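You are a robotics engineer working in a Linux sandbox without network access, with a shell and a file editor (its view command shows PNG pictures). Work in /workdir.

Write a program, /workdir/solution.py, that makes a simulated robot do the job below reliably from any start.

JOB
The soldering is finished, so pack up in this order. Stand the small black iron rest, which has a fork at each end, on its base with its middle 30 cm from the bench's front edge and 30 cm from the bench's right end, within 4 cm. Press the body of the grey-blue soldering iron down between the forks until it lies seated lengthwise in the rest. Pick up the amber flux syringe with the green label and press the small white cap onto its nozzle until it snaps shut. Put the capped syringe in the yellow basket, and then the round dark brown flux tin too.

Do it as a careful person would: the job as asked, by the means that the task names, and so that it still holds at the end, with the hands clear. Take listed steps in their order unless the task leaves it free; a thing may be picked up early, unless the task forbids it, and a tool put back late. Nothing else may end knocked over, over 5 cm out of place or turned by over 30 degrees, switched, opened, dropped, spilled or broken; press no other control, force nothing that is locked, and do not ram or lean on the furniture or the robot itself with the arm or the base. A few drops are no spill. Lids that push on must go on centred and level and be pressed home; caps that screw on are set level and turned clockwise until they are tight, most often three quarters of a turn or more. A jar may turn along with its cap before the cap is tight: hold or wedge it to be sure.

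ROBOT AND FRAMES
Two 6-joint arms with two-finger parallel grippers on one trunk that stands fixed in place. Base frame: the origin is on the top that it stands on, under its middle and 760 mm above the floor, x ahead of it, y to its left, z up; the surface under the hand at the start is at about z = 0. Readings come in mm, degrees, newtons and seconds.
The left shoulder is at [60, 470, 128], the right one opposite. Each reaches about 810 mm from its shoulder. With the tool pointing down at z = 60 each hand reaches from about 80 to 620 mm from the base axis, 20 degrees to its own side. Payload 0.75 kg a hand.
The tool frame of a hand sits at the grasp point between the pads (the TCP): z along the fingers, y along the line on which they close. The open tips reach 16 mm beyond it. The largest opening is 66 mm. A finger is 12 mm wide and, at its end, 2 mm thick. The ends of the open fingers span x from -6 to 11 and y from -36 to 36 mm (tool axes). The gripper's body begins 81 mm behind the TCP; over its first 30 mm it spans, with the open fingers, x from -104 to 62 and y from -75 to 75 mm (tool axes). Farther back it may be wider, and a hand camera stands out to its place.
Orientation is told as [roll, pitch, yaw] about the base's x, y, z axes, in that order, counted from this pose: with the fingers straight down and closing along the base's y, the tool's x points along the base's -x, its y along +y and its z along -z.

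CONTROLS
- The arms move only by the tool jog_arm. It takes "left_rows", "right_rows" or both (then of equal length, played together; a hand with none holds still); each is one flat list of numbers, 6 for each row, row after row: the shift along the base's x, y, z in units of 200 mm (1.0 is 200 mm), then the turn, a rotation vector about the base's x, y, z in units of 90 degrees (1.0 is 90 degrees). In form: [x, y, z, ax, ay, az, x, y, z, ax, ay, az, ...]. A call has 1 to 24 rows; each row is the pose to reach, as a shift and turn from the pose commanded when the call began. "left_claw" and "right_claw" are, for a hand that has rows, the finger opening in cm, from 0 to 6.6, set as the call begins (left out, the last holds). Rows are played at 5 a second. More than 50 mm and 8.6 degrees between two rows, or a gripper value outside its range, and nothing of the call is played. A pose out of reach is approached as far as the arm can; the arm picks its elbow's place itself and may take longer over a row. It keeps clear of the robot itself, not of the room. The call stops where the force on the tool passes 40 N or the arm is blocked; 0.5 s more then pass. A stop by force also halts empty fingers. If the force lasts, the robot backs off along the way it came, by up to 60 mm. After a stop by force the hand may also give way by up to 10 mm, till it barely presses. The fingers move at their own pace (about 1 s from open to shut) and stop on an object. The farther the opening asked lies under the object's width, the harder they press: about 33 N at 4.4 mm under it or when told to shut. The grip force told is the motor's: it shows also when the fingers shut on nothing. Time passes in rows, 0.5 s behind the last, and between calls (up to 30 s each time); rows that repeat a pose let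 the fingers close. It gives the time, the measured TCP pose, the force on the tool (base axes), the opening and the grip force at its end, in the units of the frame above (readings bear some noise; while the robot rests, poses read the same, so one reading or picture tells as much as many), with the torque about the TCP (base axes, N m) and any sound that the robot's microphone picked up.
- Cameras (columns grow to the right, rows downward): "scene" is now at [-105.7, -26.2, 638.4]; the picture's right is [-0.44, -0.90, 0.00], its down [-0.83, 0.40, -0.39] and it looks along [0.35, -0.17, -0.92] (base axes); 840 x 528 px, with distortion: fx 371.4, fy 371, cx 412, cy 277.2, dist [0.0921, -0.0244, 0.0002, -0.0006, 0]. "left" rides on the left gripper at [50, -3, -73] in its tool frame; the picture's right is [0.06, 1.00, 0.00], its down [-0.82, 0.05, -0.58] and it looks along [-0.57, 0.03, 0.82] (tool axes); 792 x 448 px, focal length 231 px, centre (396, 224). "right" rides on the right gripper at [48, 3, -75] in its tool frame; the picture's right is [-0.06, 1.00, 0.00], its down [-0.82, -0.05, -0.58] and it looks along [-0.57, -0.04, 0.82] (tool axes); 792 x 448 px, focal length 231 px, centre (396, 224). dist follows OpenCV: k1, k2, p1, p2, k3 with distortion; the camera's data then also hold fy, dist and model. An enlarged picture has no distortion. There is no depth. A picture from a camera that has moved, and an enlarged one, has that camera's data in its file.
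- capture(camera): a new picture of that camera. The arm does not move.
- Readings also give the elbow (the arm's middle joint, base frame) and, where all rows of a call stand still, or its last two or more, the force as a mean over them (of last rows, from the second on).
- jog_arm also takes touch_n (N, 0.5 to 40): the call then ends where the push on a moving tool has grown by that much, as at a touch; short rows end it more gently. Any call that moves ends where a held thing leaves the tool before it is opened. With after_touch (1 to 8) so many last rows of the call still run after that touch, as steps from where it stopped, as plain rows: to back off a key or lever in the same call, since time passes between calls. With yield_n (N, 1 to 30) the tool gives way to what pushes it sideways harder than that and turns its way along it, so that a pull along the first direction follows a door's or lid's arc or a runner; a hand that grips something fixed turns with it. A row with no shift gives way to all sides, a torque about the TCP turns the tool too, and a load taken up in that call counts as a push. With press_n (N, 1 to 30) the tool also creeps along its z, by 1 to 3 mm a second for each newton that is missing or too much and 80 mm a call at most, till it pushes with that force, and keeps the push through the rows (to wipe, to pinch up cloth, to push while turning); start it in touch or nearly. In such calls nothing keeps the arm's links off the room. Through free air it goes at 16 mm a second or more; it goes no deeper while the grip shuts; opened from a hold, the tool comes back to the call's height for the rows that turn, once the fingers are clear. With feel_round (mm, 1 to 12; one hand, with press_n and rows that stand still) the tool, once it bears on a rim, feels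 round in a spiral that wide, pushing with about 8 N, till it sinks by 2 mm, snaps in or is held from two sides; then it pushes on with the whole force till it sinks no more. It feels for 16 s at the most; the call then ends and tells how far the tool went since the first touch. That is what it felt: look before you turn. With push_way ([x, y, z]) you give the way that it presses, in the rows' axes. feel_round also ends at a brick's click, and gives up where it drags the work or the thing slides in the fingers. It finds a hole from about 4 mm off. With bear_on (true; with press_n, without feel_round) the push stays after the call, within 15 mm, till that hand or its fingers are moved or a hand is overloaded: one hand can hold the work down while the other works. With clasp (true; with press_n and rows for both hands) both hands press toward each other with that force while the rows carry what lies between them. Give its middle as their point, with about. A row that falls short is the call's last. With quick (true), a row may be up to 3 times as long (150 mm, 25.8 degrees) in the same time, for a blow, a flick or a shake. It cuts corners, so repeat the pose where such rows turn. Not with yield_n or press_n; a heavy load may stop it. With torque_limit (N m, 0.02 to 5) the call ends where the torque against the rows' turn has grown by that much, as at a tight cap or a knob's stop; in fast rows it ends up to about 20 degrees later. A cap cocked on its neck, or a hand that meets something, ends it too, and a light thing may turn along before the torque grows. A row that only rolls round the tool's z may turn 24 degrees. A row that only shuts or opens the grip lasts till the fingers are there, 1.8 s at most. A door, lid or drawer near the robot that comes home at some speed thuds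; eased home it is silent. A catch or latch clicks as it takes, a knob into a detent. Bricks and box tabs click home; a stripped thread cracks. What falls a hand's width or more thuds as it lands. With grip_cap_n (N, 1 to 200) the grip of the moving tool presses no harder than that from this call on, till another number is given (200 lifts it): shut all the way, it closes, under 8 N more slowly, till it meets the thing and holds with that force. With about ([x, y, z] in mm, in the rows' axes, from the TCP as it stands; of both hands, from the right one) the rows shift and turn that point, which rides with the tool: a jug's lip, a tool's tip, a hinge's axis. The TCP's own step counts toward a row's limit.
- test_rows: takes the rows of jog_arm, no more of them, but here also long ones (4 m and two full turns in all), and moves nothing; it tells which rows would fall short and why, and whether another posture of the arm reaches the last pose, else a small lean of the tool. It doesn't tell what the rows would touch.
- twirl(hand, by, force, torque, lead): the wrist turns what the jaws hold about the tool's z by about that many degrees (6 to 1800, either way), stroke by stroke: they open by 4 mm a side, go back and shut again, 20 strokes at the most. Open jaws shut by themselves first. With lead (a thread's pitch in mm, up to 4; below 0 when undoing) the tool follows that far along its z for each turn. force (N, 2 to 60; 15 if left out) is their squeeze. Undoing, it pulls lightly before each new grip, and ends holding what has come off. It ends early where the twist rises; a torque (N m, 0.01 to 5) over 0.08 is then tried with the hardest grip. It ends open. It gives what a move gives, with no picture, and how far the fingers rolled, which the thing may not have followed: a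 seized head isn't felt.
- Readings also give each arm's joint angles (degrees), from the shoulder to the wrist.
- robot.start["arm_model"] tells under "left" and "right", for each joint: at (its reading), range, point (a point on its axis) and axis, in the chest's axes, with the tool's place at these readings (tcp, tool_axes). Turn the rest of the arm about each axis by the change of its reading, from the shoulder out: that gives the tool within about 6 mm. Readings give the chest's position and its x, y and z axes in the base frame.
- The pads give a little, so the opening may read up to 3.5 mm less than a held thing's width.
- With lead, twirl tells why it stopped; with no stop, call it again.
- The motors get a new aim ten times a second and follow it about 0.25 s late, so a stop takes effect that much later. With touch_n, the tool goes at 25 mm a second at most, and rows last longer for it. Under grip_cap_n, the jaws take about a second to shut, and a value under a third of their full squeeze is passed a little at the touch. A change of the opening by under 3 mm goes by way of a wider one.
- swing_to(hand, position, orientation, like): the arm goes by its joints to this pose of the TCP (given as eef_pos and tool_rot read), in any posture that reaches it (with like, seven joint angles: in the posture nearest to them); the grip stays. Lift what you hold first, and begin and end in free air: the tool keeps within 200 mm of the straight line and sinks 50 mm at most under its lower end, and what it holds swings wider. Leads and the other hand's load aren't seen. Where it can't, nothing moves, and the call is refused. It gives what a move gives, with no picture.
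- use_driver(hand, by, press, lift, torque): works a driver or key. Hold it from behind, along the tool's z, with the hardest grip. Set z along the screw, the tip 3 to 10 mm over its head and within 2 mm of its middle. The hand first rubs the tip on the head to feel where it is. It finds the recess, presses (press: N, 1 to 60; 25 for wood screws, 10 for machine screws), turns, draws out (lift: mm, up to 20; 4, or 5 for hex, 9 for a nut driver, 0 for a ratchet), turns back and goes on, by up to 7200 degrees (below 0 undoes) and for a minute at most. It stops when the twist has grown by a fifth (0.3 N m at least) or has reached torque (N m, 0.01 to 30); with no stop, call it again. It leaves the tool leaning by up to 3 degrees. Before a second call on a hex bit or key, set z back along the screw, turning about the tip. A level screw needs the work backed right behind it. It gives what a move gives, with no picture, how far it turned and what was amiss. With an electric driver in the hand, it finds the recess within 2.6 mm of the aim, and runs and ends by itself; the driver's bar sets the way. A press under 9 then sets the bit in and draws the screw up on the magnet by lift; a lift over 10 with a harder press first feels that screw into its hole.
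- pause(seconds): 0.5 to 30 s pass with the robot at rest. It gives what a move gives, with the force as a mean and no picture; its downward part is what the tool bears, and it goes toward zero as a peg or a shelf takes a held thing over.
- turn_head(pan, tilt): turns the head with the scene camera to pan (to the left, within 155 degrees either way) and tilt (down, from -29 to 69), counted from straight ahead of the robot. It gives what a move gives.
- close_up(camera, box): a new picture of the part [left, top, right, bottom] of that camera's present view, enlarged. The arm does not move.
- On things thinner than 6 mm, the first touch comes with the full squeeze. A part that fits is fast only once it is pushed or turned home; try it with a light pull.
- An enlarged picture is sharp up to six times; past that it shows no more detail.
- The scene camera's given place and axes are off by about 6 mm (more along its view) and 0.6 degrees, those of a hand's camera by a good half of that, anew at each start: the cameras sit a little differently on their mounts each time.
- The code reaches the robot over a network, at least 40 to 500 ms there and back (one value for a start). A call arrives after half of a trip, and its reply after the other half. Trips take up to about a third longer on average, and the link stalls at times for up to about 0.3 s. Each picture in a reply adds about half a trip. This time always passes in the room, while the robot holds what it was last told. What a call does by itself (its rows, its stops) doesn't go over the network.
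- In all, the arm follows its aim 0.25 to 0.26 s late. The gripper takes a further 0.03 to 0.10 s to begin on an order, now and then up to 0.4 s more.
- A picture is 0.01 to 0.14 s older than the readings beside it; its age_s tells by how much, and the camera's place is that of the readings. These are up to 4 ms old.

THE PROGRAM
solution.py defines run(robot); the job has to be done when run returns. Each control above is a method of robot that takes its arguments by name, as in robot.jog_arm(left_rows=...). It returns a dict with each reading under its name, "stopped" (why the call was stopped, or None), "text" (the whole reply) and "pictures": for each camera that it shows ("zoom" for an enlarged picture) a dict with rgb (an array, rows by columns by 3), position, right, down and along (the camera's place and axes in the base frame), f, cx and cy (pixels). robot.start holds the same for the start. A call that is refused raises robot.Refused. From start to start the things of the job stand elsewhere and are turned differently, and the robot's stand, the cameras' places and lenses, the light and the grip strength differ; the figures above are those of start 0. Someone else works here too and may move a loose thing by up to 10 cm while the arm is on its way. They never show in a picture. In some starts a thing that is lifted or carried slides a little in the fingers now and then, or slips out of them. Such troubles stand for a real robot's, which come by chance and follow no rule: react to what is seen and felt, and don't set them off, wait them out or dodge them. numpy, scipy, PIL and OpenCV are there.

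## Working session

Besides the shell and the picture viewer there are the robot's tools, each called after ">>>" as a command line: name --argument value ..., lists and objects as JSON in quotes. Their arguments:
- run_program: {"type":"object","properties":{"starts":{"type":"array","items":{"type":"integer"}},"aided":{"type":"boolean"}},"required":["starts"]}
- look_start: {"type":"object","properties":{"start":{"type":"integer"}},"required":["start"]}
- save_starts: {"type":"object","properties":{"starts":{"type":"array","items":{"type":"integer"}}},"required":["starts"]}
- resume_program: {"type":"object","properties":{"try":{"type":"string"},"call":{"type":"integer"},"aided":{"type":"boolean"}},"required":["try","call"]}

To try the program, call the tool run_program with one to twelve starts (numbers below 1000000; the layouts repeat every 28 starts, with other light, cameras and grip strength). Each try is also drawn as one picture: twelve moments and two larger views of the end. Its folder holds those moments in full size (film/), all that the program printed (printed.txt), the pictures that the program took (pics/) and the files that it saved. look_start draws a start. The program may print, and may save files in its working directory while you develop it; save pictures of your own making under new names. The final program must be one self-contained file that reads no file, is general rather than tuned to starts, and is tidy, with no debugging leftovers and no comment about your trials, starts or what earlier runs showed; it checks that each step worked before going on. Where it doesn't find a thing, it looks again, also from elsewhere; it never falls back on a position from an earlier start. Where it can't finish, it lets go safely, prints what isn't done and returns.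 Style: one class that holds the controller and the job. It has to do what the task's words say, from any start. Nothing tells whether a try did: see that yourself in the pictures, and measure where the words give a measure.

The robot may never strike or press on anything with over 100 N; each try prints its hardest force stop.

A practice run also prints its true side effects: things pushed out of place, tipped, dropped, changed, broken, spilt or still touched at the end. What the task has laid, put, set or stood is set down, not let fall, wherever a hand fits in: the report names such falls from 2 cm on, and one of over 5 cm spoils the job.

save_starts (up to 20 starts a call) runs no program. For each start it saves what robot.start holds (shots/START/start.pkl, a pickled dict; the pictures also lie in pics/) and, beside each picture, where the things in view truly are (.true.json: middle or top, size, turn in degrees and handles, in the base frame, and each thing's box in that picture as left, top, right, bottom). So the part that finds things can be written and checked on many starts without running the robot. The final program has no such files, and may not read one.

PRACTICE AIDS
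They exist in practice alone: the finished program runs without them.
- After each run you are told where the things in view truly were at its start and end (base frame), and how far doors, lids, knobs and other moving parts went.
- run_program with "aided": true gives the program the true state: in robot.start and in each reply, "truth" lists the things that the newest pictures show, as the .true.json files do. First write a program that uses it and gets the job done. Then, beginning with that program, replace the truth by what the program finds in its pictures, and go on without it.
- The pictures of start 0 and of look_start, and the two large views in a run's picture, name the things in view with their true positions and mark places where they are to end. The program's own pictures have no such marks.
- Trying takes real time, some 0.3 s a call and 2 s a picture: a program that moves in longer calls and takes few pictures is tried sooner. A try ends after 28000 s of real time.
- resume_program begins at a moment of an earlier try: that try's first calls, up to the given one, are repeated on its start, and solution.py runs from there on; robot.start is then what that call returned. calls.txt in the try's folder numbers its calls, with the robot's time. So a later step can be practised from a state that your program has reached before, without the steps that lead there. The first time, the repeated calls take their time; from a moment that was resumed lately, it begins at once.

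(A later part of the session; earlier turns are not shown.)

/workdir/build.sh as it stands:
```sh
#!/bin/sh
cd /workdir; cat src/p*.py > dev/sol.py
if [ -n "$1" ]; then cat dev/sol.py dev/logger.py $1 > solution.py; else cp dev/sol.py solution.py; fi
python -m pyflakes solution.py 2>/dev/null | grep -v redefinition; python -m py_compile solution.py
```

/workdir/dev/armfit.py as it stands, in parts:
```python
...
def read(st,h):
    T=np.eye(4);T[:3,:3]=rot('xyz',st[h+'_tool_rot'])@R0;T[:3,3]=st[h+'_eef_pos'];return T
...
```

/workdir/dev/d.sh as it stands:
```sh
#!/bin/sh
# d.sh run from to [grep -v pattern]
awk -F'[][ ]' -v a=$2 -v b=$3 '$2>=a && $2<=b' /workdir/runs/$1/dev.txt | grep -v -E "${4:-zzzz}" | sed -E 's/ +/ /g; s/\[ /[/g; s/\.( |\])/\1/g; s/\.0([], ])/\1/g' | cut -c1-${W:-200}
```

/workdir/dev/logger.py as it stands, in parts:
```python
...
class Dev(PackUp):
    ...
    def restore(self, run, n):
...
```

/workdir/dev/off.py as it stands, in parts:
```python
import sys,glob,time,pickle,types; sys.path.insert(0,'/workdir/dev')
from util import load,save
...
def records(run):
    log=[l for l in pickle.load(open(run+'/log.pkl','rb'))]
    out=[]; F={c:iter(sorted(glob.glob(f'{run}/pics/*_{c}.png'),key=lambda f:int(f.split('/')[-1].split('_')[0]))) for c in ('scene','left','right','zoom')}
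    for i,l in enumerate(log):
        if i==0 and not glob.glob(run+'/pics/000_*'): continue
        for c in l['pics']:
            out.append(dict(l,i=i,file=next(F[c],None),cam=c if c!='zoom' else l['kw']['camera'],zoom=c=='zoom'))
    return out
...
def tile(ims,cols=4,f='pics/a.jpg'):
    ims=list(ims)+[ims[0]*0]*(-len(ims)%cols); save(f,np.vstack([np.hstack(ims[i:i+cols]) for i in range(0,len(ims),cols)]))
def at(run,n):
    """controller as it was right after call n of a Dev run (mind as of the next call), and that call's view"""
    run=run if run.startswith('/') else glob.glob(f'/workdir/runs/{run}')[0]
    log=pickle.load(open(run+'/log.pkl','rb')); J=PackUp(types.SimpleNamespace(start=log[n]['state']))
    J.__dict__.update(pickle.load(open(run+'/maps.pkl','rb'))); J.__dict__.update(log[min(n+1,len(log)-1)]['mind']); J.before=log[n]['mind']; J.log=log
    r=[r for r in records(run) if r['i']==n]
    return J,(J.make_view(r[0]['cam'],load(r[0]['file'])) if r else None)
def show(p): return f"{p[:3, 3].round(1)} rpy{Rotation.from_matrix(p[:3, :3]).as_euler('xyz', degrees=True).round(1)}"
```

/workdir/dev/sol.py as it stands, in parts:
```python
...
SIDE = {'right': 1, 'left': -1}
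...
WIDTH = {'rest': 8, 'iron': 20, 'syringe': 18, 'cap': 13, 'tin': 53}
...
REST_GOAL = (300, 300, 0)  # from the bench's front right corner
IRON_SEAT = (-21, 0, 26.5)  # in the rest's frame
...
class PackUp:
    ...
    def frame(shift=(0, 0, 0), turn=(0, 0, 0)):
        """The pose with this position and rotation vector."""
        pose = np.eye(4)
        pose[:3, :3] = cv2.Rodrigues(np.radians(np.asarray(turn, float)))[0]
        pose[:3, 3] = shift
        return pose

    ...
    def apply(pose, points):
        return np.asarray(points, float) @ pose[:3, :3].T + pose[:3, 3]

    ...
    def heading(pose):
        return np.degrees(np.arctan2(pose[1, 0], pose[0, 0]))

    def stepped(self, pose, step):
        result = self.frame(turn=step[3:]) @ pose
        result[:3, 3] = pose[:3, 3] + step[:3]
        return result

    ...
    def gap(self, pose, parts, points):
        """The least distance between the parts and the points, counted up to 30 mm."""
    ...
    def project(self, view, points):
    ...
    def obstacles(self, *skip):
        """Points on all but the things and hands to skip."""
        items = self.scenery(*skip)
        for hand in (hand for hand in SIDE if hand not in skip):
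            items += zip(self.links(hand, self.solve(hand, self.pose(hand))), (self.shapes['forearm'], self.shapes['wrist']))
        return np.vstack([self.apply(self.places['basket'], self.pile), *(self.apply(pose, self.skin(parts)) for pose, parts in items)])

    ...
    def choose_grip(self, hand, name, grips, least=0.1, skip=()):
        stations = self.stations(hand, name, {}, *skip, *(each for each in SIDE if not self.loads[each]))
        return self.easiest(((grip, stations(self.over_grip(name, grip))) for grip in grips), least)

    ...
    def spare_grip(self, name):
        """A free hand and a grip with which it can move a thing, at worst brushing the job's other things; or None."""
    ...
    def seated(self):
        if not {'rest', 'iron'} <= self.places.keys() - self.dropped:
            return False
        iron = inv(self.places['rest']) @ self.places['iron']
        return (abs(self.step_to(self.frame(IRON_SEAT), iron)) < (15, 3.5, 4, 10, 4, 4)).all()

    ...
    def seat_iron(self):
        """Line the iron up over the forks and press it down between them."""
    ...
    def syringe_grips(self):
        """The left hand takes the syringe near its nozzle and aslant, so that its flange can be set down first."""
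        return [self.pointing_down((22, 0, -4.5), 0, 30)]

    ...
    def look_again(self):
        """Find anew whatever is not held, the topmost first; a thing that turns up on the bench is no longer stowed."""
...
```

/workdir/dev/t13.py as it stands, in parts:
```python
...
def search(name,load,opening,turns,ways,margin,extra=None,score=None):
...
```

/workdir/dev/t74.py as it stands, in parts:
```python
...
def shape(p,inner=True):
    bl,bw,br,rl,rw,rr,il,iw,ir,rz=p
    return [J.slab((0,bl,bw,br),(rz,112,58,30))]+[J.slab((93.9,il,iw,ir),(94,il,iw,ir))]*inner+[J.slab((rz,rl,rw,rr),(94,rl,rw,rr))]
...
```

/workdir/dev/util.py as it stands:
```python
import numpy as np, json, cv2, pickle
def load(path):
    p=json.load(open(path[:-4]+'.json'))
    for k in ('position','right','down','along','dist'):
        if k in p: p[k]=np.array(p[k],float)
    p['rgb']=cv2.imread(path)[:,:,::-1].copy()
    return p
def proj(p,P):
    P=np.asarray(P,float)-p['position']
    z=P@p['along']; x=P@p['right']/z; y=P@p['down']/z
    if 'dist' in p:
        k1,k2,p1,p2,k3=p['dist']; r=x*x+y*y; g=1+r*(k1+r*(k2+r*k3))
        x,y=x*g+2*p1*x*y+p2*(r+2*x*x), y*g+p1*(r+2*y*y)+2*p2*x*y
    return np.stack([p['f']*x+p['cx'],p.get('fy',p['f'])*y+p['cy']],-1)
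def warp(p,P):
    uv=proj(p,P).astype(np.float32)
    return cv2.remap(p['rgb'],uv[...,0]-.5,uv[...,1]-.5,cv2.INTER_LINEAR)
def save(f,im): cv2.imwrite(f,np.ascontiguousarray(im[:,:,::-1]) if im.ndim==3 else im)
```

>>> run_program --starts '[102,96,107,105,108,109]'

```text
start 102: the program ran to its end; ended at 548 s after 250 calls; force stops 0; side effects: none; picture: runs/032_start102/film.png
truly, at the start (base frame, mm): soldering iron rest middle [352.0, -129.0, 14.0], turned 148.0 degrees; repair bench top [294.0, 117.0, 0.0], turned -90.0 degrees; cordless soldering iron middle [22.0, -292.0, 9.0], turned -167.0 degrees; iron rest top [347.0, -126.0, 18.0], turned 148.0 degrees; flux syringe middle [121.0, -166.0, 9.0], turned -81.0 degrees; yellow basket middle [275.0, 120.0, 47.0], turned -90.0 degrees; burnt flux tin middle [116.0, 50.0, 5.0], turned -77.0 degrees; power bank button middle [364.0, -395.0, 19.0], slid to -0.0 (shut 0.0, open 2.0); yellow tester screwdriver middle [408.0, 471.0, 9.0], turned 40.0 degrees; charging board middle [280.0, -370.0, 3.0], turned -90.0 degrees; charger power button middle [427.0, -282.0, 25.0], slid to -0.0 (shut 0.0, open 2.0); wireless power bank middle [445.0, -370.0, 9.0], turned -90.0 degrees; green precision screwdriver middle [475.0, 421.0, 10.0], turned -6.0 degrees; black SIM tray middle [461.0, 480.0, 3.0], turned 118.0 degrees; long tweezers middle [294.0, 196.0, 98.0], turned -92.0 degrees; blue rear housing middle [426.0, 590.0, 10.0], turned 48.0 degrees
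truly, at the end (base frame, mm): soldering iron rest middle [236.0, -222.0, 14.0], turned 133.0 degrees; repair bench top [294.0, 117.0, 0.0], turned -90.0 degrees; cordless soldering iron middle [229.0, -214.0, 27.0], turned 133.0 degrees; iron rest top [232.0, -218.0, 18.0], turned 133.0 degrees; flux syringe middle [271.0, 146.0, 16.0], turned -137.0 degrees; yellow basket middle [275.0, 120.0, 47.0], turned -90.0 degrees; burnt flux tin middle [273.0, 175.0, 29.0], turned 58.0 degrees; soldering iron power button middle [275.0, -263.0, 36.0], slid to -0.0 (shut 0.0, open 2.0); red opened phone middle [260.0, 300.0, 4.0], turned 0.0 degrees; charging board middle [280.0, -370.0, 3.0], turned -90.0 degrees; long tweezers middle [294.0, 196.0, 98.0], turned -92.0 degrees; yellow tester screwdriver middle [408.0, 471.0, 9.0], turned 40.0 degrees; dark rubber block middle [276.0, 115.0, 101.0], turned -87.0 degrees; blue pry tool middle [249.0, 145.0, 9.0], turned -93.0 degrees; charger power button middle [427.0, -282.0, 25.0], slid to -0.0 (shut 0.0, open 2.0); wireless power bank middle [445.0, -370.0, 9.0], turned -90.0 degrees
truly, parts that move: power bank button slides from 0 (shut) to 2 (open) mm: -0 at the start, -0 to -0 on the way, -0 at the end; charger power button slides from 0 (shut) to 2 (open) mm: -0 at the start, -0 to -0 on the way, -0 at the end; left phone screw turns from 0 (shut) to 1080 (open) degrees: 1080 at the start, 1080 to 1080 on the way, 1080 at the end; soldering iron power button slides from 0 (shut) to 2 (open) mm: -0 at the start, -0 to -0 on the way, -0 at the end; hot plate dial turns from -50 (shut) to 50 (open) degrees: -50 at the start, -50 to -50 on the way, -50 at the end; hot plate power button slides from 0 (shut) to 2 (open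) mm: -0 at the start, -0 to -0 on the way, -0 at the end; charger lid turns from 0 (shut) to 105 (open) degrees: -0 at the start, -0 to -0 on the way, -0 at the end

start 96: the program ran to its end; ended at 549 s after 229 calls; force stops 0; side effects: none; picture: runs/032_start96/film.png
truly, at the start (base frame, mm): soldering iron rest middle [356.0, -120.0, 14.0], turned 156.0 degrees; cordless soldering iron middle [30.0, -203.0, 9.0], turned 109.0 degrees; iron rest top [351.0, -118.0, 18.0], turned 156.0 degrees; flux syringe middle [121.0, -166.0, 9.0], turned -81.0 degrees; yellow basket middle [275.0, 120.0, 47.0], turned -90.0 degrees; burnt flux tin middle [227.0, -50.0, 5.0], turned -172.0 degrees; yellow tester screwdriver middle [408.0, 471.0, 9.0], turned 40.0 degrees; power bank button middle [364.0, -395.0, 19.0], slid to -0.0 (shut 0.0, open 2.0); green precision screwdriver middle [475.0, 421.0, 10.0], turned -6.0 degrees; yellow precision screwdriver middle [471.0, 465.0, 10.0], turned -156.0 degrees; black SIM tray middle [461.0, 480.0, 3.0], turned 118.0 degrees; thin grey flex strip middle [470.0, 400.0, 3.0], turned -16.0 degrees; wireless power bank middle [445.0, -370.0, 9.0], turned -90.0 degrees; blue rear housing middle [426.0, 590.0, 10.0], turned 48.0 degrees; silver SIM tray middle [512.0, 437.0, 3.0], turned -134.0 degrees; blue repair mat middle [499.0, 473.0, 5.0], turned -90.0 degrees
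truly, at the end (base frame, mm): soldering iron rest middle [239.0, -221.0, 14.0], turned 127.0 degrees; repair bench top [294.0, 117.0, 0.0], turned -90.0 degrees; cordless soldering iron middle [236.0, -216.0, 27.0], turned 128.0 degrees; iron rest top [235.0, -216.0, 18.0], turned 127.0 degrees; flux syringe middle [270.0, 139.0, 36.0], turned -167.0 degrees; yellow basket middle [275.0, 120.0, 47.0], turned -90.0 degrees; burnt flux tin middle [278.0, 182.0, 8.0], turned -91.0 degrees; soldering iron power button middle [277.0, -270.0, 36.0], slid to -0.0 (shut 0.0, open 2.0); red opened phone middle [260.0, 300.0, 4.0], turned 0.0 degrees; charging board middle [280.0, -370.0, 3.0], turned -90.0 degrees; long tweezers middle [294.0, 196.0, 98.0], turned -92.0 degrees; yellow tester screwdriver middle [408.0, 471.0, 9.0], turned 40.0 degrees; dark rubber block middle [276.0, 115.0, 101.0], turned -87.0 degrees; syringe cap middle [232.0, 126.0, 66.0], turned 12.0 degrees; blue pry tool middle [249.0, 143.0, 9.0], turned -86.0 degrees; charger power button middle [427.0, -282.0, 25.0], slid to -0.0 (shut 0.0, open 2.0)
truly, parts that move: power bank button slides from 0 (shut) to 2 (open) mm: -0 at the start, -0 to -0 on the way, -0 at the end; charger power button slides from 0 (shut) to 2 (open) mm: -0 at the start, -0 to -0 on the way, -0 at the end; soldering iron power button slides from 0 (shut) to 2 (open) mm: -0 at the start, -0 to -0 on the way, -0 at the end; hot plate dial turns from -50 (shut) to 50 (open) degrees: -50 at the start, -50 to -50 on the way, -50 at the end; hot plate power button slides from 0 (shut) to 2 (open) mm: -0 at the start, -0 to -0 on the way, -0 at the end; charger lid turns from 0 (shut) to 105 (open) degrees: -0 at the start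, -0 to -0 on the way, -0 at the end; right phone screw turns from 0 (shut) to 1080 (open) degrees: 1080 at the start, 1080 to 1080 on the way, 1080 at the end

start 107: the program ran to its end; ended at 716 s after 319 calls; force stops 0; side effects: none; picture: runs/032_start107/film.png
truly, at the start (base frame, mm): soldering iron rest middle [307.0, -160.0, 14.0], turned 115.0 degrees; repair bench top [294.0, 67.0, 0.0], turned -90.0 degrees; cordless soldering iron middle [66.0, -293.0, 9.0], turned 0.0 degrees; iron rest top [305.0, -154.0, 18.0], turned 115.0 degrees; flux syringe middle [121.0, -216.0, 9.0], turned -81.0 degrees; yellow basket middle [275.0, 70.0, 47.0], turned -90.0 degrees; burnt flux tin middle [18.0, -113.0, 5.0], turned -63.0 degrees; power bank button middle [364.0, -445.0, 19.0], slid to -0.0 (shut 0.0, open 2.0); yellow tester screwdriver middle [408.0, 421.0, 9.0], turned 40.0 degrees; blue rear housing middle [426.0, 540.0, 10.0], turned 48.0 degrees; yellow precision screwdriver middle [471.0, 415.0, 10.0], turned -156.0 degrees; black SIM tray middle [461.0, 430.0, 3.0], turned 118.0 degrees; green precision screwdriver middle [475.0, 371.0, 10.0], turned -6.0 degrees; wireless power bank middle [445.0, -420.0, 9.0], turned -90.0 degrees; black and silver mid-frame middle [500.0, 519.0, 5.0], turned -26.0 degrees; charging board middle [280.0, -420.0, 3.0], turned -90.0 degrees
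truly, at the end (base frame, mm): soldering iron rest middle [238.0, -272.0, 14.0], turned 113.0 degrees; repair bench top [294.0, 67.0, 0.0], turned -90.0 degrees; cordless soldering iron middle [234.0, -264.0, 27.0], turned 113.0 degrees; iron rest top [236.0, -266.0, 18.0], turned 113.0 degrees; flux syringe middle [270.0, 99.0, 37.0], turned -177.0 degrees; yellow basket middle [275.0, 70.0, 47.0], turned -90.0 degrees; burnt flux tin middle [268.0, 133.0, 17.0], turned 109.0 degrees; soldering iron power button middle [260.0, -326.0, 36.0], slid to -0.0 (shut 0.0, open 2.0); charging board middle [280.0, -420.0, 3.0], turned -90.0 degrees; red opened phone middle [260.0, 250.0, 4.0], turned 0.0 degrees; power bank button middle [364.0, -445.0, 19.0], slid to -0.0 (shut 0.0, open 2.0); yellow tester screwdriver middle [408.0, 421.0, 9.0], turned 40.0 degrees; long tweezers middle [294.0, 146.0, 98.0], turned -92.0 degrees; charger power button middle [427.0, -332.0, 25.0], slid to -0.0 (shut 0.0, open 2.0); syringe cap middle [232.0, 103.0, 68.0], turned -100.0 degrees; green precision screwdriver middle [475.0, 371.0, 10.0], turned -6.0 degrees
truly, parts that move: power bank button slides from 0 (shut) to 2 (open) mm: -0 at the start, -0 to -0 on the way, -0 at the end; charger power button slides from 0 (shut) to 2 (open) mm: -0 at the start, -0 to -0 on the way, -0 at the end; soldering iron power button slides from 0 (shut) to 2 (open) mm: -0 at the start, -0 to -0 on the way, -0 at the end; hot plate dial turns from -50 (shut) to 50 (open) degrees: -50 at the start, -50 to -50 on the way, -50 at the end; charger lid turns from 0 (shut) to 105 (open) degrees: -0 at the start, -0 to -0 on the way, -0 at the end; hot plate power button slides from 0 (shut) to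 2 (open) mm: -0 at the start, -0 to -0 on the way, -0 at the end; left phone screw turns from 0 (shut) to 1080 (open) degrees: 1080 at the start, 1080 to 1080 on the way, 1080 at the end
Looking again, because the right arm was stopped in row 9 (right hand): the held thing left the tool; the commanded pose is now the measured one
Looking again, because the right arm was stopped in row 1 (right hand): the held thing left the tool; the commanded pose is now the measured one

start 105: the program ran to its end; ended at 518 s after 234 calls; force stops 0; side effects: none; picture: runs/032_start105/film.png
truly, at the start (base frame, mm): soldering iron rest middle [317.0, -93.0, 14.0], turned 64.0 degrees; cordless soldering iron middle [0.0, -248.0, 9.0], turned -122.0 degrees; iron rest top [320.0, -88.0, 18.0], turned 64.0 degrees; flux syringe middle [121.0, -166.0, 9.0], turned -81.0 degrees; yellow basket middle [274.0, 120.0, 47.0], turned -90.0 degrees; burnt flux tin middle [37.0, 106.0, 5.0], turned -52.0 degrees; yellow tester screwdriver middle [408.0, 471.0, 9.0], turned 40.0 degrees; green precision screwdriver middle [475.0, 421.0, 10.0], turned -6.0 degrees; yellow precision screwdriver middle [471.0, 465.0, 10.0], turned -156.0 degrees; black SIM tray middle [461.0, 480.0, 3.0], turned 118.0 degrees; charger power button middle [427.0, -282.0, 25.0], slid to -0.0 (shut 0.0, open 2.0); power bank button middle [364.0, -395.0, 19.0], slid to -0.0 (shut 0.0, open 2.0); charging board middle [280.0, -370.0, 3.0], turned -90.0 degrees; thin grey flex strip middle [470.0, 400.0, 3.0], turned -16.0 degrees; blue rear housing middle [426.0, 590.0, 10.0], turned 48.0 degrees; silver SIM tray middle [512.0, 438.0, 3.0], turned -134.0 degrees
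truly, at the end (base frame, mm): soldering iron rest middle [236.0, -222.0, 14.0], turned 64.0 degrees; repair bench top [294.0, 118.0, 0.0], turned -90.0 degrees; cordless soldering iron middle [238.0, -215.0, 27.0], turned 63.0 degrees; iron rest top [239.0, -217.0, 18.0], turned 64.0 degrees; flux syringe middle [270.0, 152.0, 37.0], turned -178.0 degrees; yellow basket middle [274.0, 120.0, 47.0], turned -90.0 degrees; burnt flux tin middle [273.0, 185.0, 14.0], turned -66.0 degrees; soldering iron power button middle [208.0, -275.0, 36.0], slid to -0.0 (shut 0.0, open 2.0); charging board middle [280.0, -370.0, 3.0], turned -90.0 degrees; red opened phone middle [260.0, 300.0, 4.0], turned 0.0 degrees; long tweezers middle [294.0, 196.0, 98.0], turned -92.0 degrees; power bank button middle [364.0, -395.0, 19.0], slid to -0.0 (shut 0.0, open 2.0); syringe cap middle [231.0, 146.0, 68.0], turned 96.0 degrees; yellow tester screwdriver middle [408.0, 471.0, 9.0], turned 40.0 degrees; dark rubber block middle [276.0, 116.0, 101.0], turned -87.0 degrees; charger power button middle [427.0, -282.0, 25.0], slid to -0.0 (shut 0.0, open 2.0)
truly, parts that move: charger power button slides from 0 (shut) to 2 (open) mm: -0 at the start, -0 to -0 on the way, -0 at the end; power bank button slides from 0 (shut) to 2 (open) mm: -0 at the start, -0 to -0 on the way, -0 at the end; soldering iron power button slides from 0 (shut) to 2 (open) mm: -0 at the start, -0 to -0 on the way, -0 at the end; hot plate dial turns from -50 (shut) to 50 (open) degrees: -50 at the start, -50 to -50 on the way, -50 at the end; charger lid turns from 0 (shut) to 105 (open) degrees: -0 at the start, -0 to -0 on the way, -0 at the end; hot plate power button slides from 0 (shut) to 2 (open)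 mm: -0 at the start, -0 to -0 on the way, -0 at the end

start 108: the program ran to its end; ended at 546 s after 232 calls; force stops 0; side effects: none; picture: runs/032_start108/film.png
truly, at the start (base frame, mm): soldering iron rest middle [317.0, -252.0, 14.0], turned -52.0 degrees; cordless soldering iron middle [-4.0, -288.0, 9.0], turned 88.0 degrees; iron rest top [321.0, -257.0, 18.0], turned -52.0 degrees; flux syringe middle [121.0, -216.0, 9.0], turned -81.0 degrees; yellow basket middle [275.0, 70.0, 47.0], turned -90.0 degrees; burnt flux tin middle [88.0, -126.0, 5.0], turned -166.0 degrees; power bank button middle [364.0, -445.0, 19.0], slid to -0.0 (shut 0.0, open 2.0); charger power button middle [427.0, -332.0, 25.0], slid to -0.0 (shut 0.0, open 2.0); yellow tester screwdriver middle [408.0, 421.0, 9.0], turned 40.0 degrees; blue rear housing middle [426.0, 540.0, 10.0], turned 48.0 degrees; wireless power bank middle [445.0, -420.0, 9.0], turned -90.0 degrees; yellow precision screwdriver middle [471.0, 415.0, 10.0], turned -156.0 degrees; black SIM tray middle [461.0, 430.0, 3.0], turned 118.0 degrees; green precision screwdriver middle [475.0, 371.0, 10.0], turned -6.0 degrees; black and silver mid-frame middle [500.0, 519.0, 5.0], turned -26.0 degrees; charging board middle [280.0, -420.0, 3.0], turned -90.0 degrees
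truly, at the end (base frame, mm): soldering iron rest middle [235.0, -274.0, 14.0], turned -53.0 degrees; repair bench top [294.0, 67.0, 0.0], turned -90.0 degrees; cordless soldering iron middle [239.0, -280.0, 27.0], turned -54.0 degrees; iron rest top [238.0, -278.0, 18.0], turned -53.0 degrees; flux syringe middle [260.0, 137.0, 42.0], turned 180.0 degrees; yellow basket middle [275.0, 70.0, 47.0], turned -90.0 degrees; burnt flux tin middle [280.0, 100.0, 29.0], turned 157.0 degrees; charging board middle [280.0, -420.0, 3.0], turned -90.0 degrees; soldering iron power button middle [199.0, -226.0, 36.0], slid to -0.0 (shut 0.0, open 2.0); red opened phone middle [260.0, 250.0, 4.0], turned 0.0 degrees; power bank button middle [364.0, -445.0, 19.0], slid to -0.0 (shut 0.0, open 2.0); yellow tester screwdriver middle [408.0, 421.0, 9.0], turned 40.0 degrees; syringe cap middle [229.0, 137.0, 80.0], turned -90.0 degrees; long tweezers middle [294.0, 146.0, 98.0], turned -92.0 degrees; charger power button middle [427.0, -332.0, 25.0], slid to -0.0 (shut 0.0, open 2.0); wireless power bank middle [445.0, -420.0, 9.0], turned -90.0 degrees
truly, parts that move: power bank button slides from 0 (shut) to 2 (open) mm: -0 at the start, -0 to -0 on the way, -0 at the end; charger power button slides from 0 (shut) to 2 (open) mm: -0 at the start, -0 to -0 on the way, -0 at the end; charger lid turns from 0 (shut) to 105 (open) degrees: -0 at the start, -0 to -0 on the way, -0 at the end; soldering iron power button slides from 0 (shut) to 2 (open) mm: -0 at the start, -0 to -0 on the way, -0 at the end; hot plate dial turns from -50 (shut) to 50 (open) degrees: -50 at the start, -50 to -50 on the way, -50 at the end

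start 109: the program ran to its end; ended at 523 s after 231 calls; force stops 0; side effects: none; picture: runs/032_start109/film.png
truly, at the start (base frame, mm): soldering iron rest middle [321.0, -150.0, 14.0], turned 33.0 degrees; repair bench top [294.0, 117.0, 0.0], turned -90.0 degrees; cordless soldering iron middle [58.0, -254.0, 9.0], turned 180.0 degrees; iron rest top [326.0, -147.0, 18.0], turned 33.0 degrees; flux syringe middle [121.0, -166.0, 9.0], turned -81.0 degrees; yellow basket middle [275.0, 120.0, 47.0], turned -90.0 degrees; burnt flux tin middle [121.0, 60.0, 5.0], turned 36.0 degrees; power bank button middle [364.0, -395.0, 19.0], slid to -0.0 (shut 0.0, open 2.0); yellow tester screwdriver middle [408.0, 471.0, 9.0], turned 40.0 degrees; charging board middle [280.0, -370.0, 3.0], turned -90.0 degrees; charger power button middle [427.0, -282.0, 25.0], slid to -0.0 (shut 0.0, open 2.0); green precision screwdriver middle [475.0, 421.0, 10.0], turned -6.0 degrees; wireless power bank middle [445.0, -370.0, 9.0], turned -90.0 degrees; black SIM tray middle [461.0, 480.0, 3.0], turned 118.0 degrees; blue rear housing middle [426.0, 590.0, 10.0], turned 48.0 degrees; long tweezers middle [294.0, 196.0, 98.0], turned -92.0 degrees
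truly, at the end (base frame, mm): soldering iron rest middle [235.0, -222.0, 14.0], turned 33.0 degrees; repair bench top [294.0, 117.0, 0.0], turned -90.0 degrees; cordless soldering iron middle [242.0, -218.0, 27.0], turned 33.0 degrees; iron rest top [240.0, -218.0, 18.0], turned 33.0 degrees; flux syringe middle [270.0, 157.0, 36.0], turned 166.0 degrees; yellow basket middle [275.0, 120.0, 47.0], turned -90.0 degrees; burnt flux tin middle [282.0, 189.0, 30.0], turned -178.0 degrees; soldering iron power button middle [185.0, -254.0, 36.0], slid to -0.0 (shut 0.0, open 2.0); red opened phone middle [260.0, 300.0, 4.0], turned 0.0 degrees; charging board middle [280.0, -370.0, 3.0], turned -90.0 degrees; long tweezers middle [294.0, 196.0, 98.0], turned -92.0 degrees; power bank button middle [364.0, -395.0, 19.0], slid to -0.0 (shut 0.0, open 2.0); syringe cap middle [232.0, 169.0, 66.0], turned 75.0 degrees; yellow tester screwdriver middle [408.0, 471.0, 9.0], turned 40.0 degrees; dark rubber block middle [276.0, 116.0, 101.0], turned -87.0 degrees; blue pry tool middle [255.0, 144.0, 9.0], turned -90.0 degrees
truly, parts that move: power bank button slides from 0 (shut) to 2 (open) mm: -0 at the start, -0 to -0 on the way, -0 at the end; charger power button slides from 0 (shut) to 2 (open) mm: -0 at the start, -0 to -0 on the way, -0 at the end; charger lid turns from 0 (shut) to 105 (open) degrees: -0 at the start, -0 to -0 on the way, -0 at the end; soldering iron power button slides from 0 (shut) to 2 (open) mm: -0 at the start, -0 to -0 on the way, -0 at the end; left phone screw turns from 0 (shut) to 1080 (open) degrees: 1080 at the start, 1080 to 1080 on the way, 1080 at the end; hot plate dial turns from -50 (shut) to 50 (open) degrees: -50 at the start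, -50 to -50 on the way, -50 at the end; hot plate power button slides from 0 (shut) to 2 (open) mm: -0 at the start, -0 to -0 on the way, -0 at the end
```

```bash
cd /workdir; for r in runs/032_*; do echo == $r; grep -E "TROUBLE|heard|place basket|yellow 2" $r/dev.txt | sed -E 's/ +/ /g' | cut -c1-150; done; cat > dev/ends.py <<'EOF'
from off import *
ims=[]
for run in sorted(glob.glob(f'/workdir/runs/{sys.argv[1]}_*'),key=lambda r:int(r.split('start')[1])):
    F=lambda c: sorted(glob.glob(f'{run}/pics/*_{c}.png'),key=lambda f:int(f.split('/')[-1].split('_')[0]))
    a=cv2.imread(F('left')[-1])[0:300,200:600]; z=F('zoom'); s=cv2.imread(F('scene')[-1])
    import json
    b=None
    for f in z[::-1][:14]:
        im=cv2.imread(f); 
        blue=((im[...,0].astype(int)-im[...,2])>12)[im.shape[0]//3:-im.shape[0]//3,im.shape[1]//3:-im.shape[1]//3].mean()
        if b is None or blue>b[0]: b=(blue,im)
    o=np.hstack([cv2.resize(a,(300,225),interpolation=cv2.INTER_AREA),cv2.resize(b[1],(225,225),interpolation=cv2.INTER_AREA)])
    cv2.putText(o,run.split('start')[1],(4,20),0,0.7,(255,255,255),2); ims.append(o[...,::-1])
tile(ims,3)
EOF
python dev/ends.py 032
```

```text
== runs/032_start102
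[33 t40] yellow 2 30192 12288
[155 t295] jog_arm TEXT ['the right tool went since the first touch: [0.3, 0.6, -1.2]', 'heard: snap', 'stopped in row 6 (right hand): it sank and bea
[165 t332] fit place basket q (0.53,) at [275. 119. 0.] moved [-0.3 -2. 0. 0. 0. -0. ]
[178 t364] yellow 2 28656 12455
[216 t486] fit place basket q (0.59,) at [275. 119. 0.] moved [ 0.3 0.2 0. 0. 0. -0.1]
[229 t516] yellow 2 27704 12733
== runs/032_start105
[33 t42] yellow 2 29464 12214
[134 t262] jog_arm TEXT ['heard: snap'] None
[146 t303] fit place basket q (0.55,) at [273. 119. 0.] moved [-0.2 -2.1 0. 0. 0. 0.2]
[159 t334] yellow 2 28140 12707
[199 t454] fit place basket q (0.6,) at [273. 121. 0.] moved [ 0.1 2. 0. 0. 0. -0.2]
[212 t485] yellow 2 26916 12570
== runs/032_start107
[33 t46] yellow 2 29764 12207
[47 t81] TROUBLE the right arm was stopped in row 9 (right hand): the held thing left the tool; the commanded pose is now the measured one
[121 t230] TROUBLE the right arm was stopped in row 1 (right hand): the held thing left the tool; the commanded pose is now the measured one
[220 t450] jog_arm TEXT ['the right tool went since the first touch: [0.0, -0.1, -1.0]', 'heard: snap', 'stopped in row 6 (right hand): it sank and be
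[230 t487] fit place basket q (0.53,) at [275. 68. 0.] moved [-0.4 -2. 0. 0. 0. -0.1]
[245 t526] yellow 2 28140 12421
[284 t648] fit place basket q (0.54,) at [275. 70. 0.] moved [ 0.3 1.9 0. 0. 0. -0.1]
[298 t684] yellow 2 26632 12595
== runs/032_start108
[33 t46] yellow 2 30408 13141
[140 t294] jog_arm TEXT ['the right tool went since the first touch: [0.1, 0.6, -4.4]', 'heard: snap', 'stopped in row 6 (right hand): it sank and bea
[149 t329] fit place basket q (0.57,) at [274. 70. 0.] moved [-0. -0.3 0. 0. 0. -0. ]
[163 t364] yellow 2 29232 12097
[198 t478] fit place basket q (0.49,) at [273. 70. 0.] moved [-0.3 -0. 0. 0. 0. -0.1]
[211 t511] yellow 2 28224 12314
== runs/032_start109
[33 t42] yellow 2 30448 12281
[132 t258] jog_arm TEXT ['the right tool went since the first touch: [0.0, 0.3, -2.2]', 'heard: snap', 'stopped in row 6 (right hand): it sank and bea
[142 t299] fit place basket q (0.57,) at [274. 118. 0.] moved [-0.2 -1.5 0. 0. 0. 0. ]
[155 t330] yellow 2 28652 12428
[197 t459] fit place basket q (0.51,) at [274. 118. 0.] moved [ 0.1 -0.6 0. 0. 0. -0.1]
[210 t490] yellow 2 26956 12731
== runs/032_start96
[33 t49] yellow 2 30060 12269
[135 t284] jog_arm TEXT ['the right tool went since the first touch: [0.2, 1.3, -3.2]', 'heard: snap', 'stopped in row 6 (right hand): it sank and bea
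[145 t321] fit place basket q (0.56,) at [275. 120. 0.] moved [-0.5 -2. 0. 0. 0. 0.1]
[158 t356] yellow 2 28428 12724
[195 t478] fit place basket q (0.54,) at [275. 120. 0.] moved [ 0.2 0.1 0. 0. 0. -0.1]
[208 t512] yellow 2 26180 12838
```

View /workdir/pics/a.jpg

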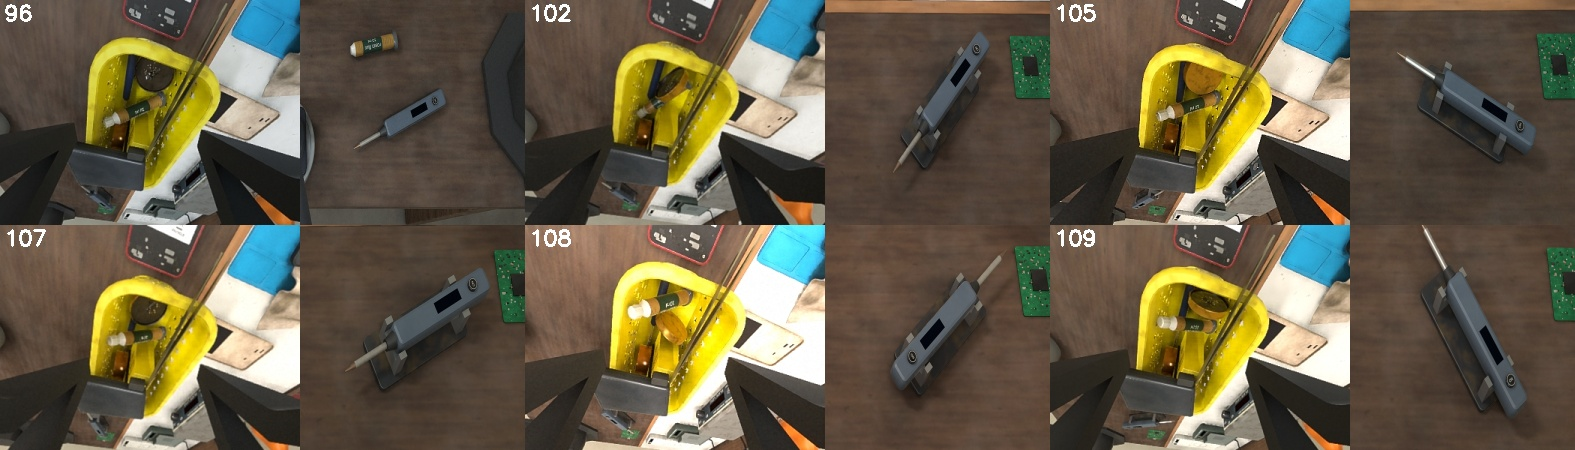

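```bash
cd /workdir && cat > dev/e22.py <<'EOF'


def main(J):
    J.restore('031_start102', 66)
    for _ in range(4):
        try:
            J.look_again()
            if J.seated():
                break
            J.seat_iron()
        except RuntimeError as e:
            print(e)
EOF
./build.sh dev/e22.py
```

```text
(no output)
```

>>> resume_program --try "031_start102" --call 66

```text
start 102: the program ran to its end; ended at 248 s after 85 calls; force stops 0; side effects: none; picture: runs/033_start102/film.png
truly, at the start (base frame, mm): soldering iron rest middle [352.0, -129.0, 14.0], turned 148.0 degrees; repair bench top [294.0, 117.0, 0.0], turned -90.0 degrees; cordless soldering iron middle [22.0, -292.0, 9.0], turned -167.0 degrees; iron rest top [347.0, -126.0, 18.0], turned 148.0 degrees; flux syringe middle [121.0, -166.0, 9.0], turned -81.0 degrees; yellow basket middle [275.0, 120.0, 47.0], turned -90.0 degrees; burnt flux tin middle [116.0, 50.0, 5.0], turned -77.0 degrees; power bank button middle [364.0, -395.0, 19.0], slid to -0.0 (shut 0.0, open 2.0); yellow tester screwdriver middle [408.0, 471.0, 9.0], turned 40.0 degrees; charging board middle [280.0, -370.0, 3.0], turned -90.0 degrees; charger power button middle [427.0, -282.0, 25.0], slid to -0.0 (shut 0.0, open 2.0); wireless power bank middle [445.0, -370.0, 9.0], turned -90.0 degrees; green precision screwdriver middle [475.0, 421.0, 10.0], turned -6.0 degrees; black SIM tray middle [461.0, 480.0, 3.0], turned 118.0 degrees; long tweezers middle [294.0, 196.0, 98.0], turned -92.0 degrees; blue rear housing middle [426.0, 590.0, 10.0], turned 48.0 degrees
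truly, at the end (base frame, mm): soldering iron rest middle [237.0, -222.0, 14.0], turned 134.0 degrees; repair bench top [294.0, 117.0, 0.0], turned -90.0 degrees; cordless soldering iron middle [235.0, -221.0, 27.0], turned 134.0 degrees; iron rest top [233.0, -218.0, 18.0], turned 134.0 degrees; flux syringe middle [121.0, -166.0, 9.0], turned -81.0 degrees; yellow basket middle [275.0, 120.0, 47.0], turned -90.0 degrees; burnt flux tin middle [116.0, 50.0, 5.0], turned -77.0 degrees; red opened phone middle [260.0, 300.0, 4.0], turned 0.0 degrees; charging board middle [280.0, -370.0, 3.0], turned -90.0 degrees; long tweezers middle [294.0, 196.0, 98.0], turned -92.0 degrees; power bank button middle [364.0, -395.0, 19.0], slid to -0.0 (shut 0.0, open 2.0); yellow tester screwdriver middle [408.0, 471.0, 9.0], turned 40.0 degrees; dark rubber block middle [276.0, 116.0, 101.0], turned -87.0 degrees; charger power button middle [427.0, -282.0, 25.0], slid to -0.0 (shut 0.0, open 2.0); wireless power bank middle [445.0, -370.0, 9.0], turned -90.0 degrees; swab carton middle [282.0, 110.0, 49.0], turned -93.0 degrees
truly, parts that move: power bank button slides from 0 (shut) to 2 (open) mm: -0 at the start, -0 to -0 on the way, -0 at the end; charger power button slides from 0 (shut) to 2 (open) mm: -0 at the start, -0 to -0 on the way, -0 at the end; soldering iron power button slides from 0 (shut) to 2 (open) mm: -0 at the start, -0 to -0 on the way, -0 at the end; hot plate dial turns from -50 (shut) to 50 (open) degrees: -50 at the start, -50 to -50 on the way, -50 at the end; hot plate power button slides from 0 (shut) to 2 (open) mm: -0 at the start, -0 to -0 on the way, -0 at the end; left phone screw turns from 0 (shut) to 1080 (open) degrees: 1080 at the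 start, 1080 to 1080 on the way, 1080 at the end; charger lid turns from 0 (shut) to 105 (open) degrees: -0 at the start, -0 to -0 on the way, -0 at the end
```

```bash
cd /workdir && W=170 dev/d.sh 033_start102 0 50 'confirm True'
```

```text
[2 t114] fit spot True basket q (4, 0.62, 0.62, 0.62) at [275 121 0]
[4 t114] fit confirm False iron q (0.03,)
[6 t114] fit spot True iron q (4, 0.55, 0.85, 0.85) at [92 -375 8]
[10 t114] fit confirm False syringe q (0.55,)
[12 t114] fit spot True syringe q (4, 0.82, 0.82, 0.72) at [122 -166 9]
[17 t127] claw right 33 -> 33.6 0 at [232.4 -359.4 181.4]
[19 t136] travel right [138.1 -354.2 54.5] rpy[156 30 24.1] q [61 -2 135 -3 85 -148] left [0.9 0.9 -0.1 1.3 -0.6 0.5]
[20 t136] fit place iron q (0.86,) at [91 -376 7] moved [-1 -0.7 -1.1 -0.1 0 -0.1]
[21 t139] slide right [-0.4 0.3 -22.7] left [0.6 0.2 -0.5 -0.2 -0.1 -0.2] F [-0.2, 2.2, 6.5] 
[22 t139] fit place iron q (0.83,) at [90 -377 7] moved [-0.5 -1.4 -0.3 -0.2 0.2 0.3]
[23 t142] slide right [0.6 -0.7 -22.4] left [0.3 -0.4 1 0.2 -0.1 0.1] F [0.5, 2.2, 5.5] 
[24 t143] slide right [0.3 -0.4 1 ] left [-0.1 0.7 -1.2 -0.1 -0.1 0.1] F [3.6, 7.6, -7.3] 
[25 t145] slide right [-0.1 0.7 -1.2] left [-1.6 -0.8 -0.6 -0.2 0.2 -0.4] F [-2.8, -7.7, 3.1] 
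[26 t147] slide right [-1.6 -0.8 -0.6] left [0.8 0.6 -0.1 0.1 0.1 0.1] F [0.5, 2, 5.2] 
[27 t148] claw right 0 -> 21.8 32.7 at [135.8 -356.9 9.6]
[28 t150] slide right [0 0 22] left [-0.5 -1.3 0.4 -0.2 -0.1 -0.2] F [-0.1, -0.1, -10.5] 
[29 t150] fit load iron q (18, 0.41, 0.61, 0.53) at [93 -380 30] moved [1.9 -5.1 1 -5.7 1 2.6]
[31 t160] travel right [205.7 -367.9 38.5] rpy[161.3 26.7 -74.9] q [8 -7 141 24 71 -114] left [2 1.4 0.8 0.7 -0.6 -0.2]
[32 t160] register right False [0 0 0 0 0 0]
[32 t160] fit load iron q (18, 0.35, 0.79, 0.66) at [180 -323 24] moved [-7.4 -1.1 -8.4 -7.3 -2.9 10.1]
[33 t164] slide right [1.3 -2.3 -12.1] left [0.1 -0.2 -0.6 0 -0.1 0.2] F [0.9, 0, 5.4] 
[34 t167] slide right [0.1 -0.2 -9.6] left [0.1 -0.3 0.3 -0 0 0.5] F [0.4, -0.7, 6.1] 
[37 t172] claw right 33 -> 33.1 0 at [204.5 -371.3 16.6]
[38 t174] slide right [0 0 45] left [-0.1 0.4 -0.4 -0.2 -0.1 -0.3] F [0.2, 1.2, -9.5] 
[39 t174] register right False [0 0 0 0 0 0]
[39 t174] fit place iron q (0.91,) at [190 -319 6] moved [-0 1 -2.8 0 -0 1.7]
[40 t180] travel right [230 -360 178.2] rpy[-180 0 -147] q [33 -29 124 0 85 -0] left [-1.1 0.1 0.2 1.3 -0.2 -0.3]
[41 t181] claw right 33 -> 33.1 0 at [231.2 -360 178.4]
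[42 t185] travel right [187.4 -310.1 46.2] rpy[-179.9 0.2 -73.4] q [52 -19 143 0 56 -55] left [2.3 1.4 1.1 0.2 -1.1 0.4]
[43 t185] fit place iron q (0.83,) at [190 -322 5] moved [-0.1 -3.3 -0.3 -0.1 -0 0 ]
[44 t188] slide right [2.3 -1.4 -22.1] left [-0.4 0.8 -0.2 0 -0 -0.3] F [1.1, -1.1, 7.1] 
[45 t188] fit place iron q (0.81,) at [190 -322 6] moved [-0.1 -0 0.5 -0.1 0 -0.1]
[46 t191] slide right [-0.3 1 -22.2] left [-0.7 0.3 -1 0.1 0.2 -0.1] F [1.2, 0, 7.6] 
[47 t193] slide right [-0.7 0.3 -1 ] left [0.8 0.6 1.5 -0.1 0.2 -0.1] F [0.6, 0.7, 6.6] 
[48 t195] slide right [0.8 0.6 1.5] left [0.4 -0.3 1.7 -0.2 0 0.1] F [-6.4, -6.1, -0.2] 
[49 t196] slide right [0.4 -0.3 1.7] left [-0.5 -0.1 -0.4 0.1 -0.1 -0 ] F [-0.1, 2.6, -9.4] 
[50 t198] claw right 0 -> 19.2 33.1 at [188.6 -313.5 1.8]
```

```bash
cd /workdir && cat > dev/t87.py <<'EOF'
import glob,re,numpy as np
for run in sorted(glob.glob('/workdir/runs/02[2359]_*')+glob.glob('/workdir/runs/03[12]_*')):
    L=open(run+'/dev.txt').read().split('\n')
    for i,l in enumerate(L):
        m=re.search(r'TROUBLE the (\w+) is not where',l)
        if m:
            n=m.group(1); P=lambda x: np.array(re.search(r' at \[(.*?)\]',x).group(1).split(),float)
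            try:
                a=P(L[i+1]); b=[P(x) for x in L[i+2:] if f'True {n}' in x][:1]
            except Exception as e: continue
            print(run[-12:],n,a[:2],b and b[0][:2],b and round(np.linalg.norm(a-b[0])))
EOF
python dev/t87.py; python - <<'EOF'
import sys; sys.path.insert(0,'/workdir/dev')
from off import *
J,v=at('032_start109',10)
R=[r for r in records('/workdir/runs/032_start109') if r['cam']=='scene' and not r['zoom']]
J,v=at('032_start109',R[7]['i'])
im=v['rgb'].astype(np.uint8).copy()
im=cv2.resize(im,None,fx=2.5,fy=2.5,interpolation=cv2.INTER_CUBIC)
for x in range(0,601,100):
    for y in range(-500,301,100):
        u,w=(J.project(v,np.array([x,y,0.]))*2.5).astype(int); cv2.circle(im,(int(u),int(w)),3,(255,0,0),-1); cv2.putText(im,f'{x},{y}',(int(u)+3,int(w)),0,0.35,(255,0,255),1)
save('/workdir/pics/a.jpg',im[100:760,650:1750])
EOF
```

```text
/023_start29 iron [  58. -269.] [ 107. -344.] 90
/023_start42 rest [ 294. -236.] [ 339. -160.] 88
/023_start46 rest [ 354. -129.] [354. -37.] 92
/025_start64 tin [130. -65.] [155. -17.] 54
/025_start75 tin [   2. -106.] [] []
/025_start78 rest [ 361. -136.] [ 315. -180.] 64
/025_start79 iron [  41. -272.] [  21. -199.] 76
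/029_start86 rest [ 301. -201.] [ 285. -122.] 81
/029_start87 tin [114. -43.] [112.  30.] 73
/029_start89 rest [ 231. -236.] [ 257. -145.] 95
/029_start91 rest [ 348. -170.] [ 319. -212.] 51
031_start102 iron [  54. -285.] [] []
031_start103 iron [ 190. -322.] [ 158. -281.] 52
/031_start97 rest [ 348. -103.] [ 299. -124.] 53
/031_start99 rest [ 362. -249.] [ 366. -187.] 62
```

View /workdir/pics/a.jpg

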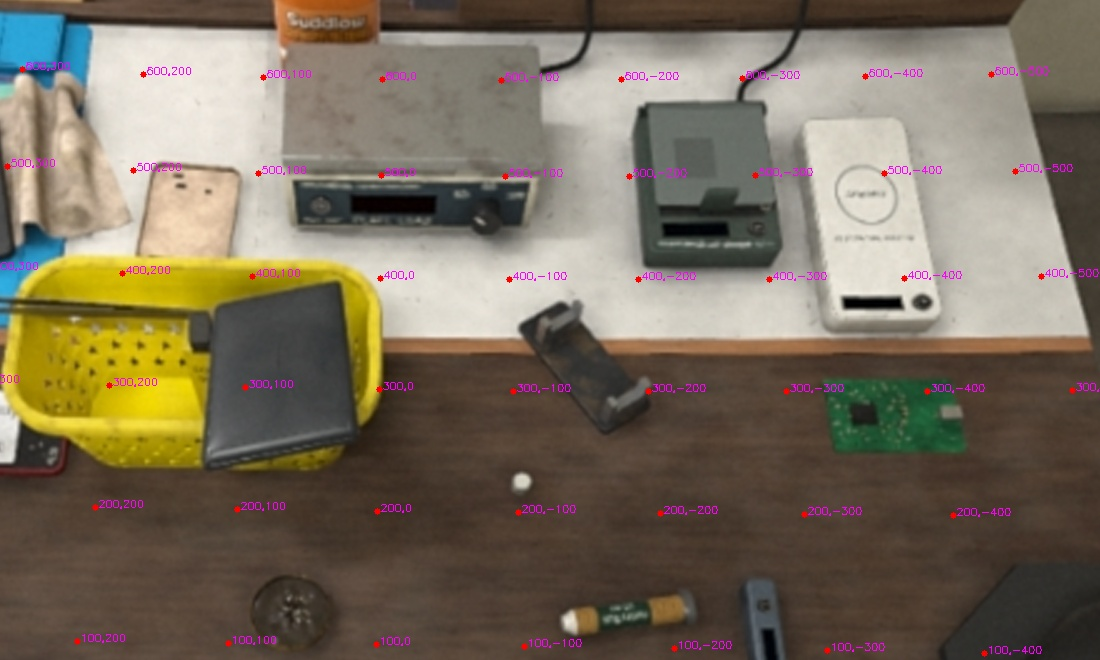

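```bash
cd /workdir && ./build.sh && cat > dev/t88.py <<'EOF'
from off import *
rng=np.random.default_rng(int(sys.argv[1]))
runs=sorted(glob.glob('/workdir/runs/029_*')+glob.glob('/workdir/runs/031_*'))[int(sys.argv[1])::2]
tot={}
for run in runs:
    J,_=at(run,38)
    base=dict(J.places)
    if not all(n in base for n in WIDTH): continue
    for name in WIDTH:
        k=0
        while k<6:
            J.places=dict(base)
            if name!='rest':
                J.places['rest']=J.frame(J.apply(J.corner,REST_GOAL),(0,0,J.heading(base['rest'])))
            if name not in('rest','iron'): J.places['iron']=J.places['rest']@J.frame(IRON_SEAT)
            if name=='tin': J.places.pop('syringe'); J.places.pop('cap')
            a=rng.uniform(0,6.28); d=rng.uniform(50,100)
            p=J.stepped(base[name],np.array([d*np.cos(a),d*np.sin(a),0,0,0,rng.uniform(-20,20)]))
            ob=J.obstacles(name,*SIDE); ob=ob[ob[:,2]>5.5]
            if J.gap(p,J.shapes[name],ob)<8 or J.apply(inv(J.corner),p[:3,3])[0]<25 or J.apply(inv(J.corner),p[:3,3])[0]>470 or J.gap(J.places['basket'],J.shapes['basket'],p[None,:3,3]+(0,0,10))<0 or norm(p[:2,3])<50: continue
            k+=1
            J.places[name]=p
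            hand='left' if name=='syringe' else 'right'
            grips=J.syringe_grips() if name=='syringe' else J.grips('cap',[0]) if name=='cap' else J.grips(name)
            r='direct' if J.choose_grip(hand,name,grips,0.4) is not None else 'spare' if J.spare_grip(name) else 'tight' if J.choose_grip(hand,name,grips) is not None else 'NONE'
            tot.setdefault(name,[]).append(r)
            if r in('NONE','tight'): print(run[-8:],name,r,show(p),'basket',J.places['basket'][:2,3].round(),flush=True)
for n,l in tot.items(): print(n,{x:l.count(x) for x in set(l)})
EOF
(timeout 550 python dev/t88.py 0 > /tmp/a0.txt 2>&1 &); timeout 550 python dev/t88.py 1; sleep 5; cat /tmp/a0.txt
```

```text
_start89 iron NONE [ -29.4 -381.1    8.5] rpy[0.  0.  7.4] basket [174.  21.]
_start89 iron NONE [ -43.4 -376.1    8.5] rpy[ 0.   0.  27.3] basket [174.  21.]
start107 iron NONE [  38.6 -362.9    8.5] rpy[ 0.   0.  15.2] basket [275.  70.]
start107 iron NONE [  43.4 -367.1    8.5] rpy[ 0.   0.  18.4] basket [275.  70.]
rest {'spare': 4, 'direct': 68}
iron {'spare': 8, 'direct': 60, 'NONE': 4}
syringe {'spare': 45, 'direct': 27}
cap {'spare': 25, 'direct': 47}
tin {'spare': 12, 'direct': 60}
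_start86 iron NONE [  54.7 -381.4    8.5] rpy[  0.    0.  174.7] basket [273.  72.]
_start88 cap NONE [255.6 -12.5   6. ] rpy[   0.     0.  -177.4] basket [275. 120.]
_start92 iron NONE [  54.9 -378.1    8.5] rpy[ 0.   0.  -9.6] basket [275.  69.]
_start94 tin NONE [191. 150.   5.] rpy[  0.    0.  170.3] basket [273. 120.]
start102 tin NONE [178.3  69.9   5. ] rpy[  0.    0.  -17.4] basket [275. 121.]
start102 tin NONE [193.   70.5   5. ] rpy[  0.    0.  -12.6] basket [275. 121.]
start104 iron NONE [  81.2 -379.8    8.5] rpy[  0.    0.  158.2] basket [224.  68.]
```

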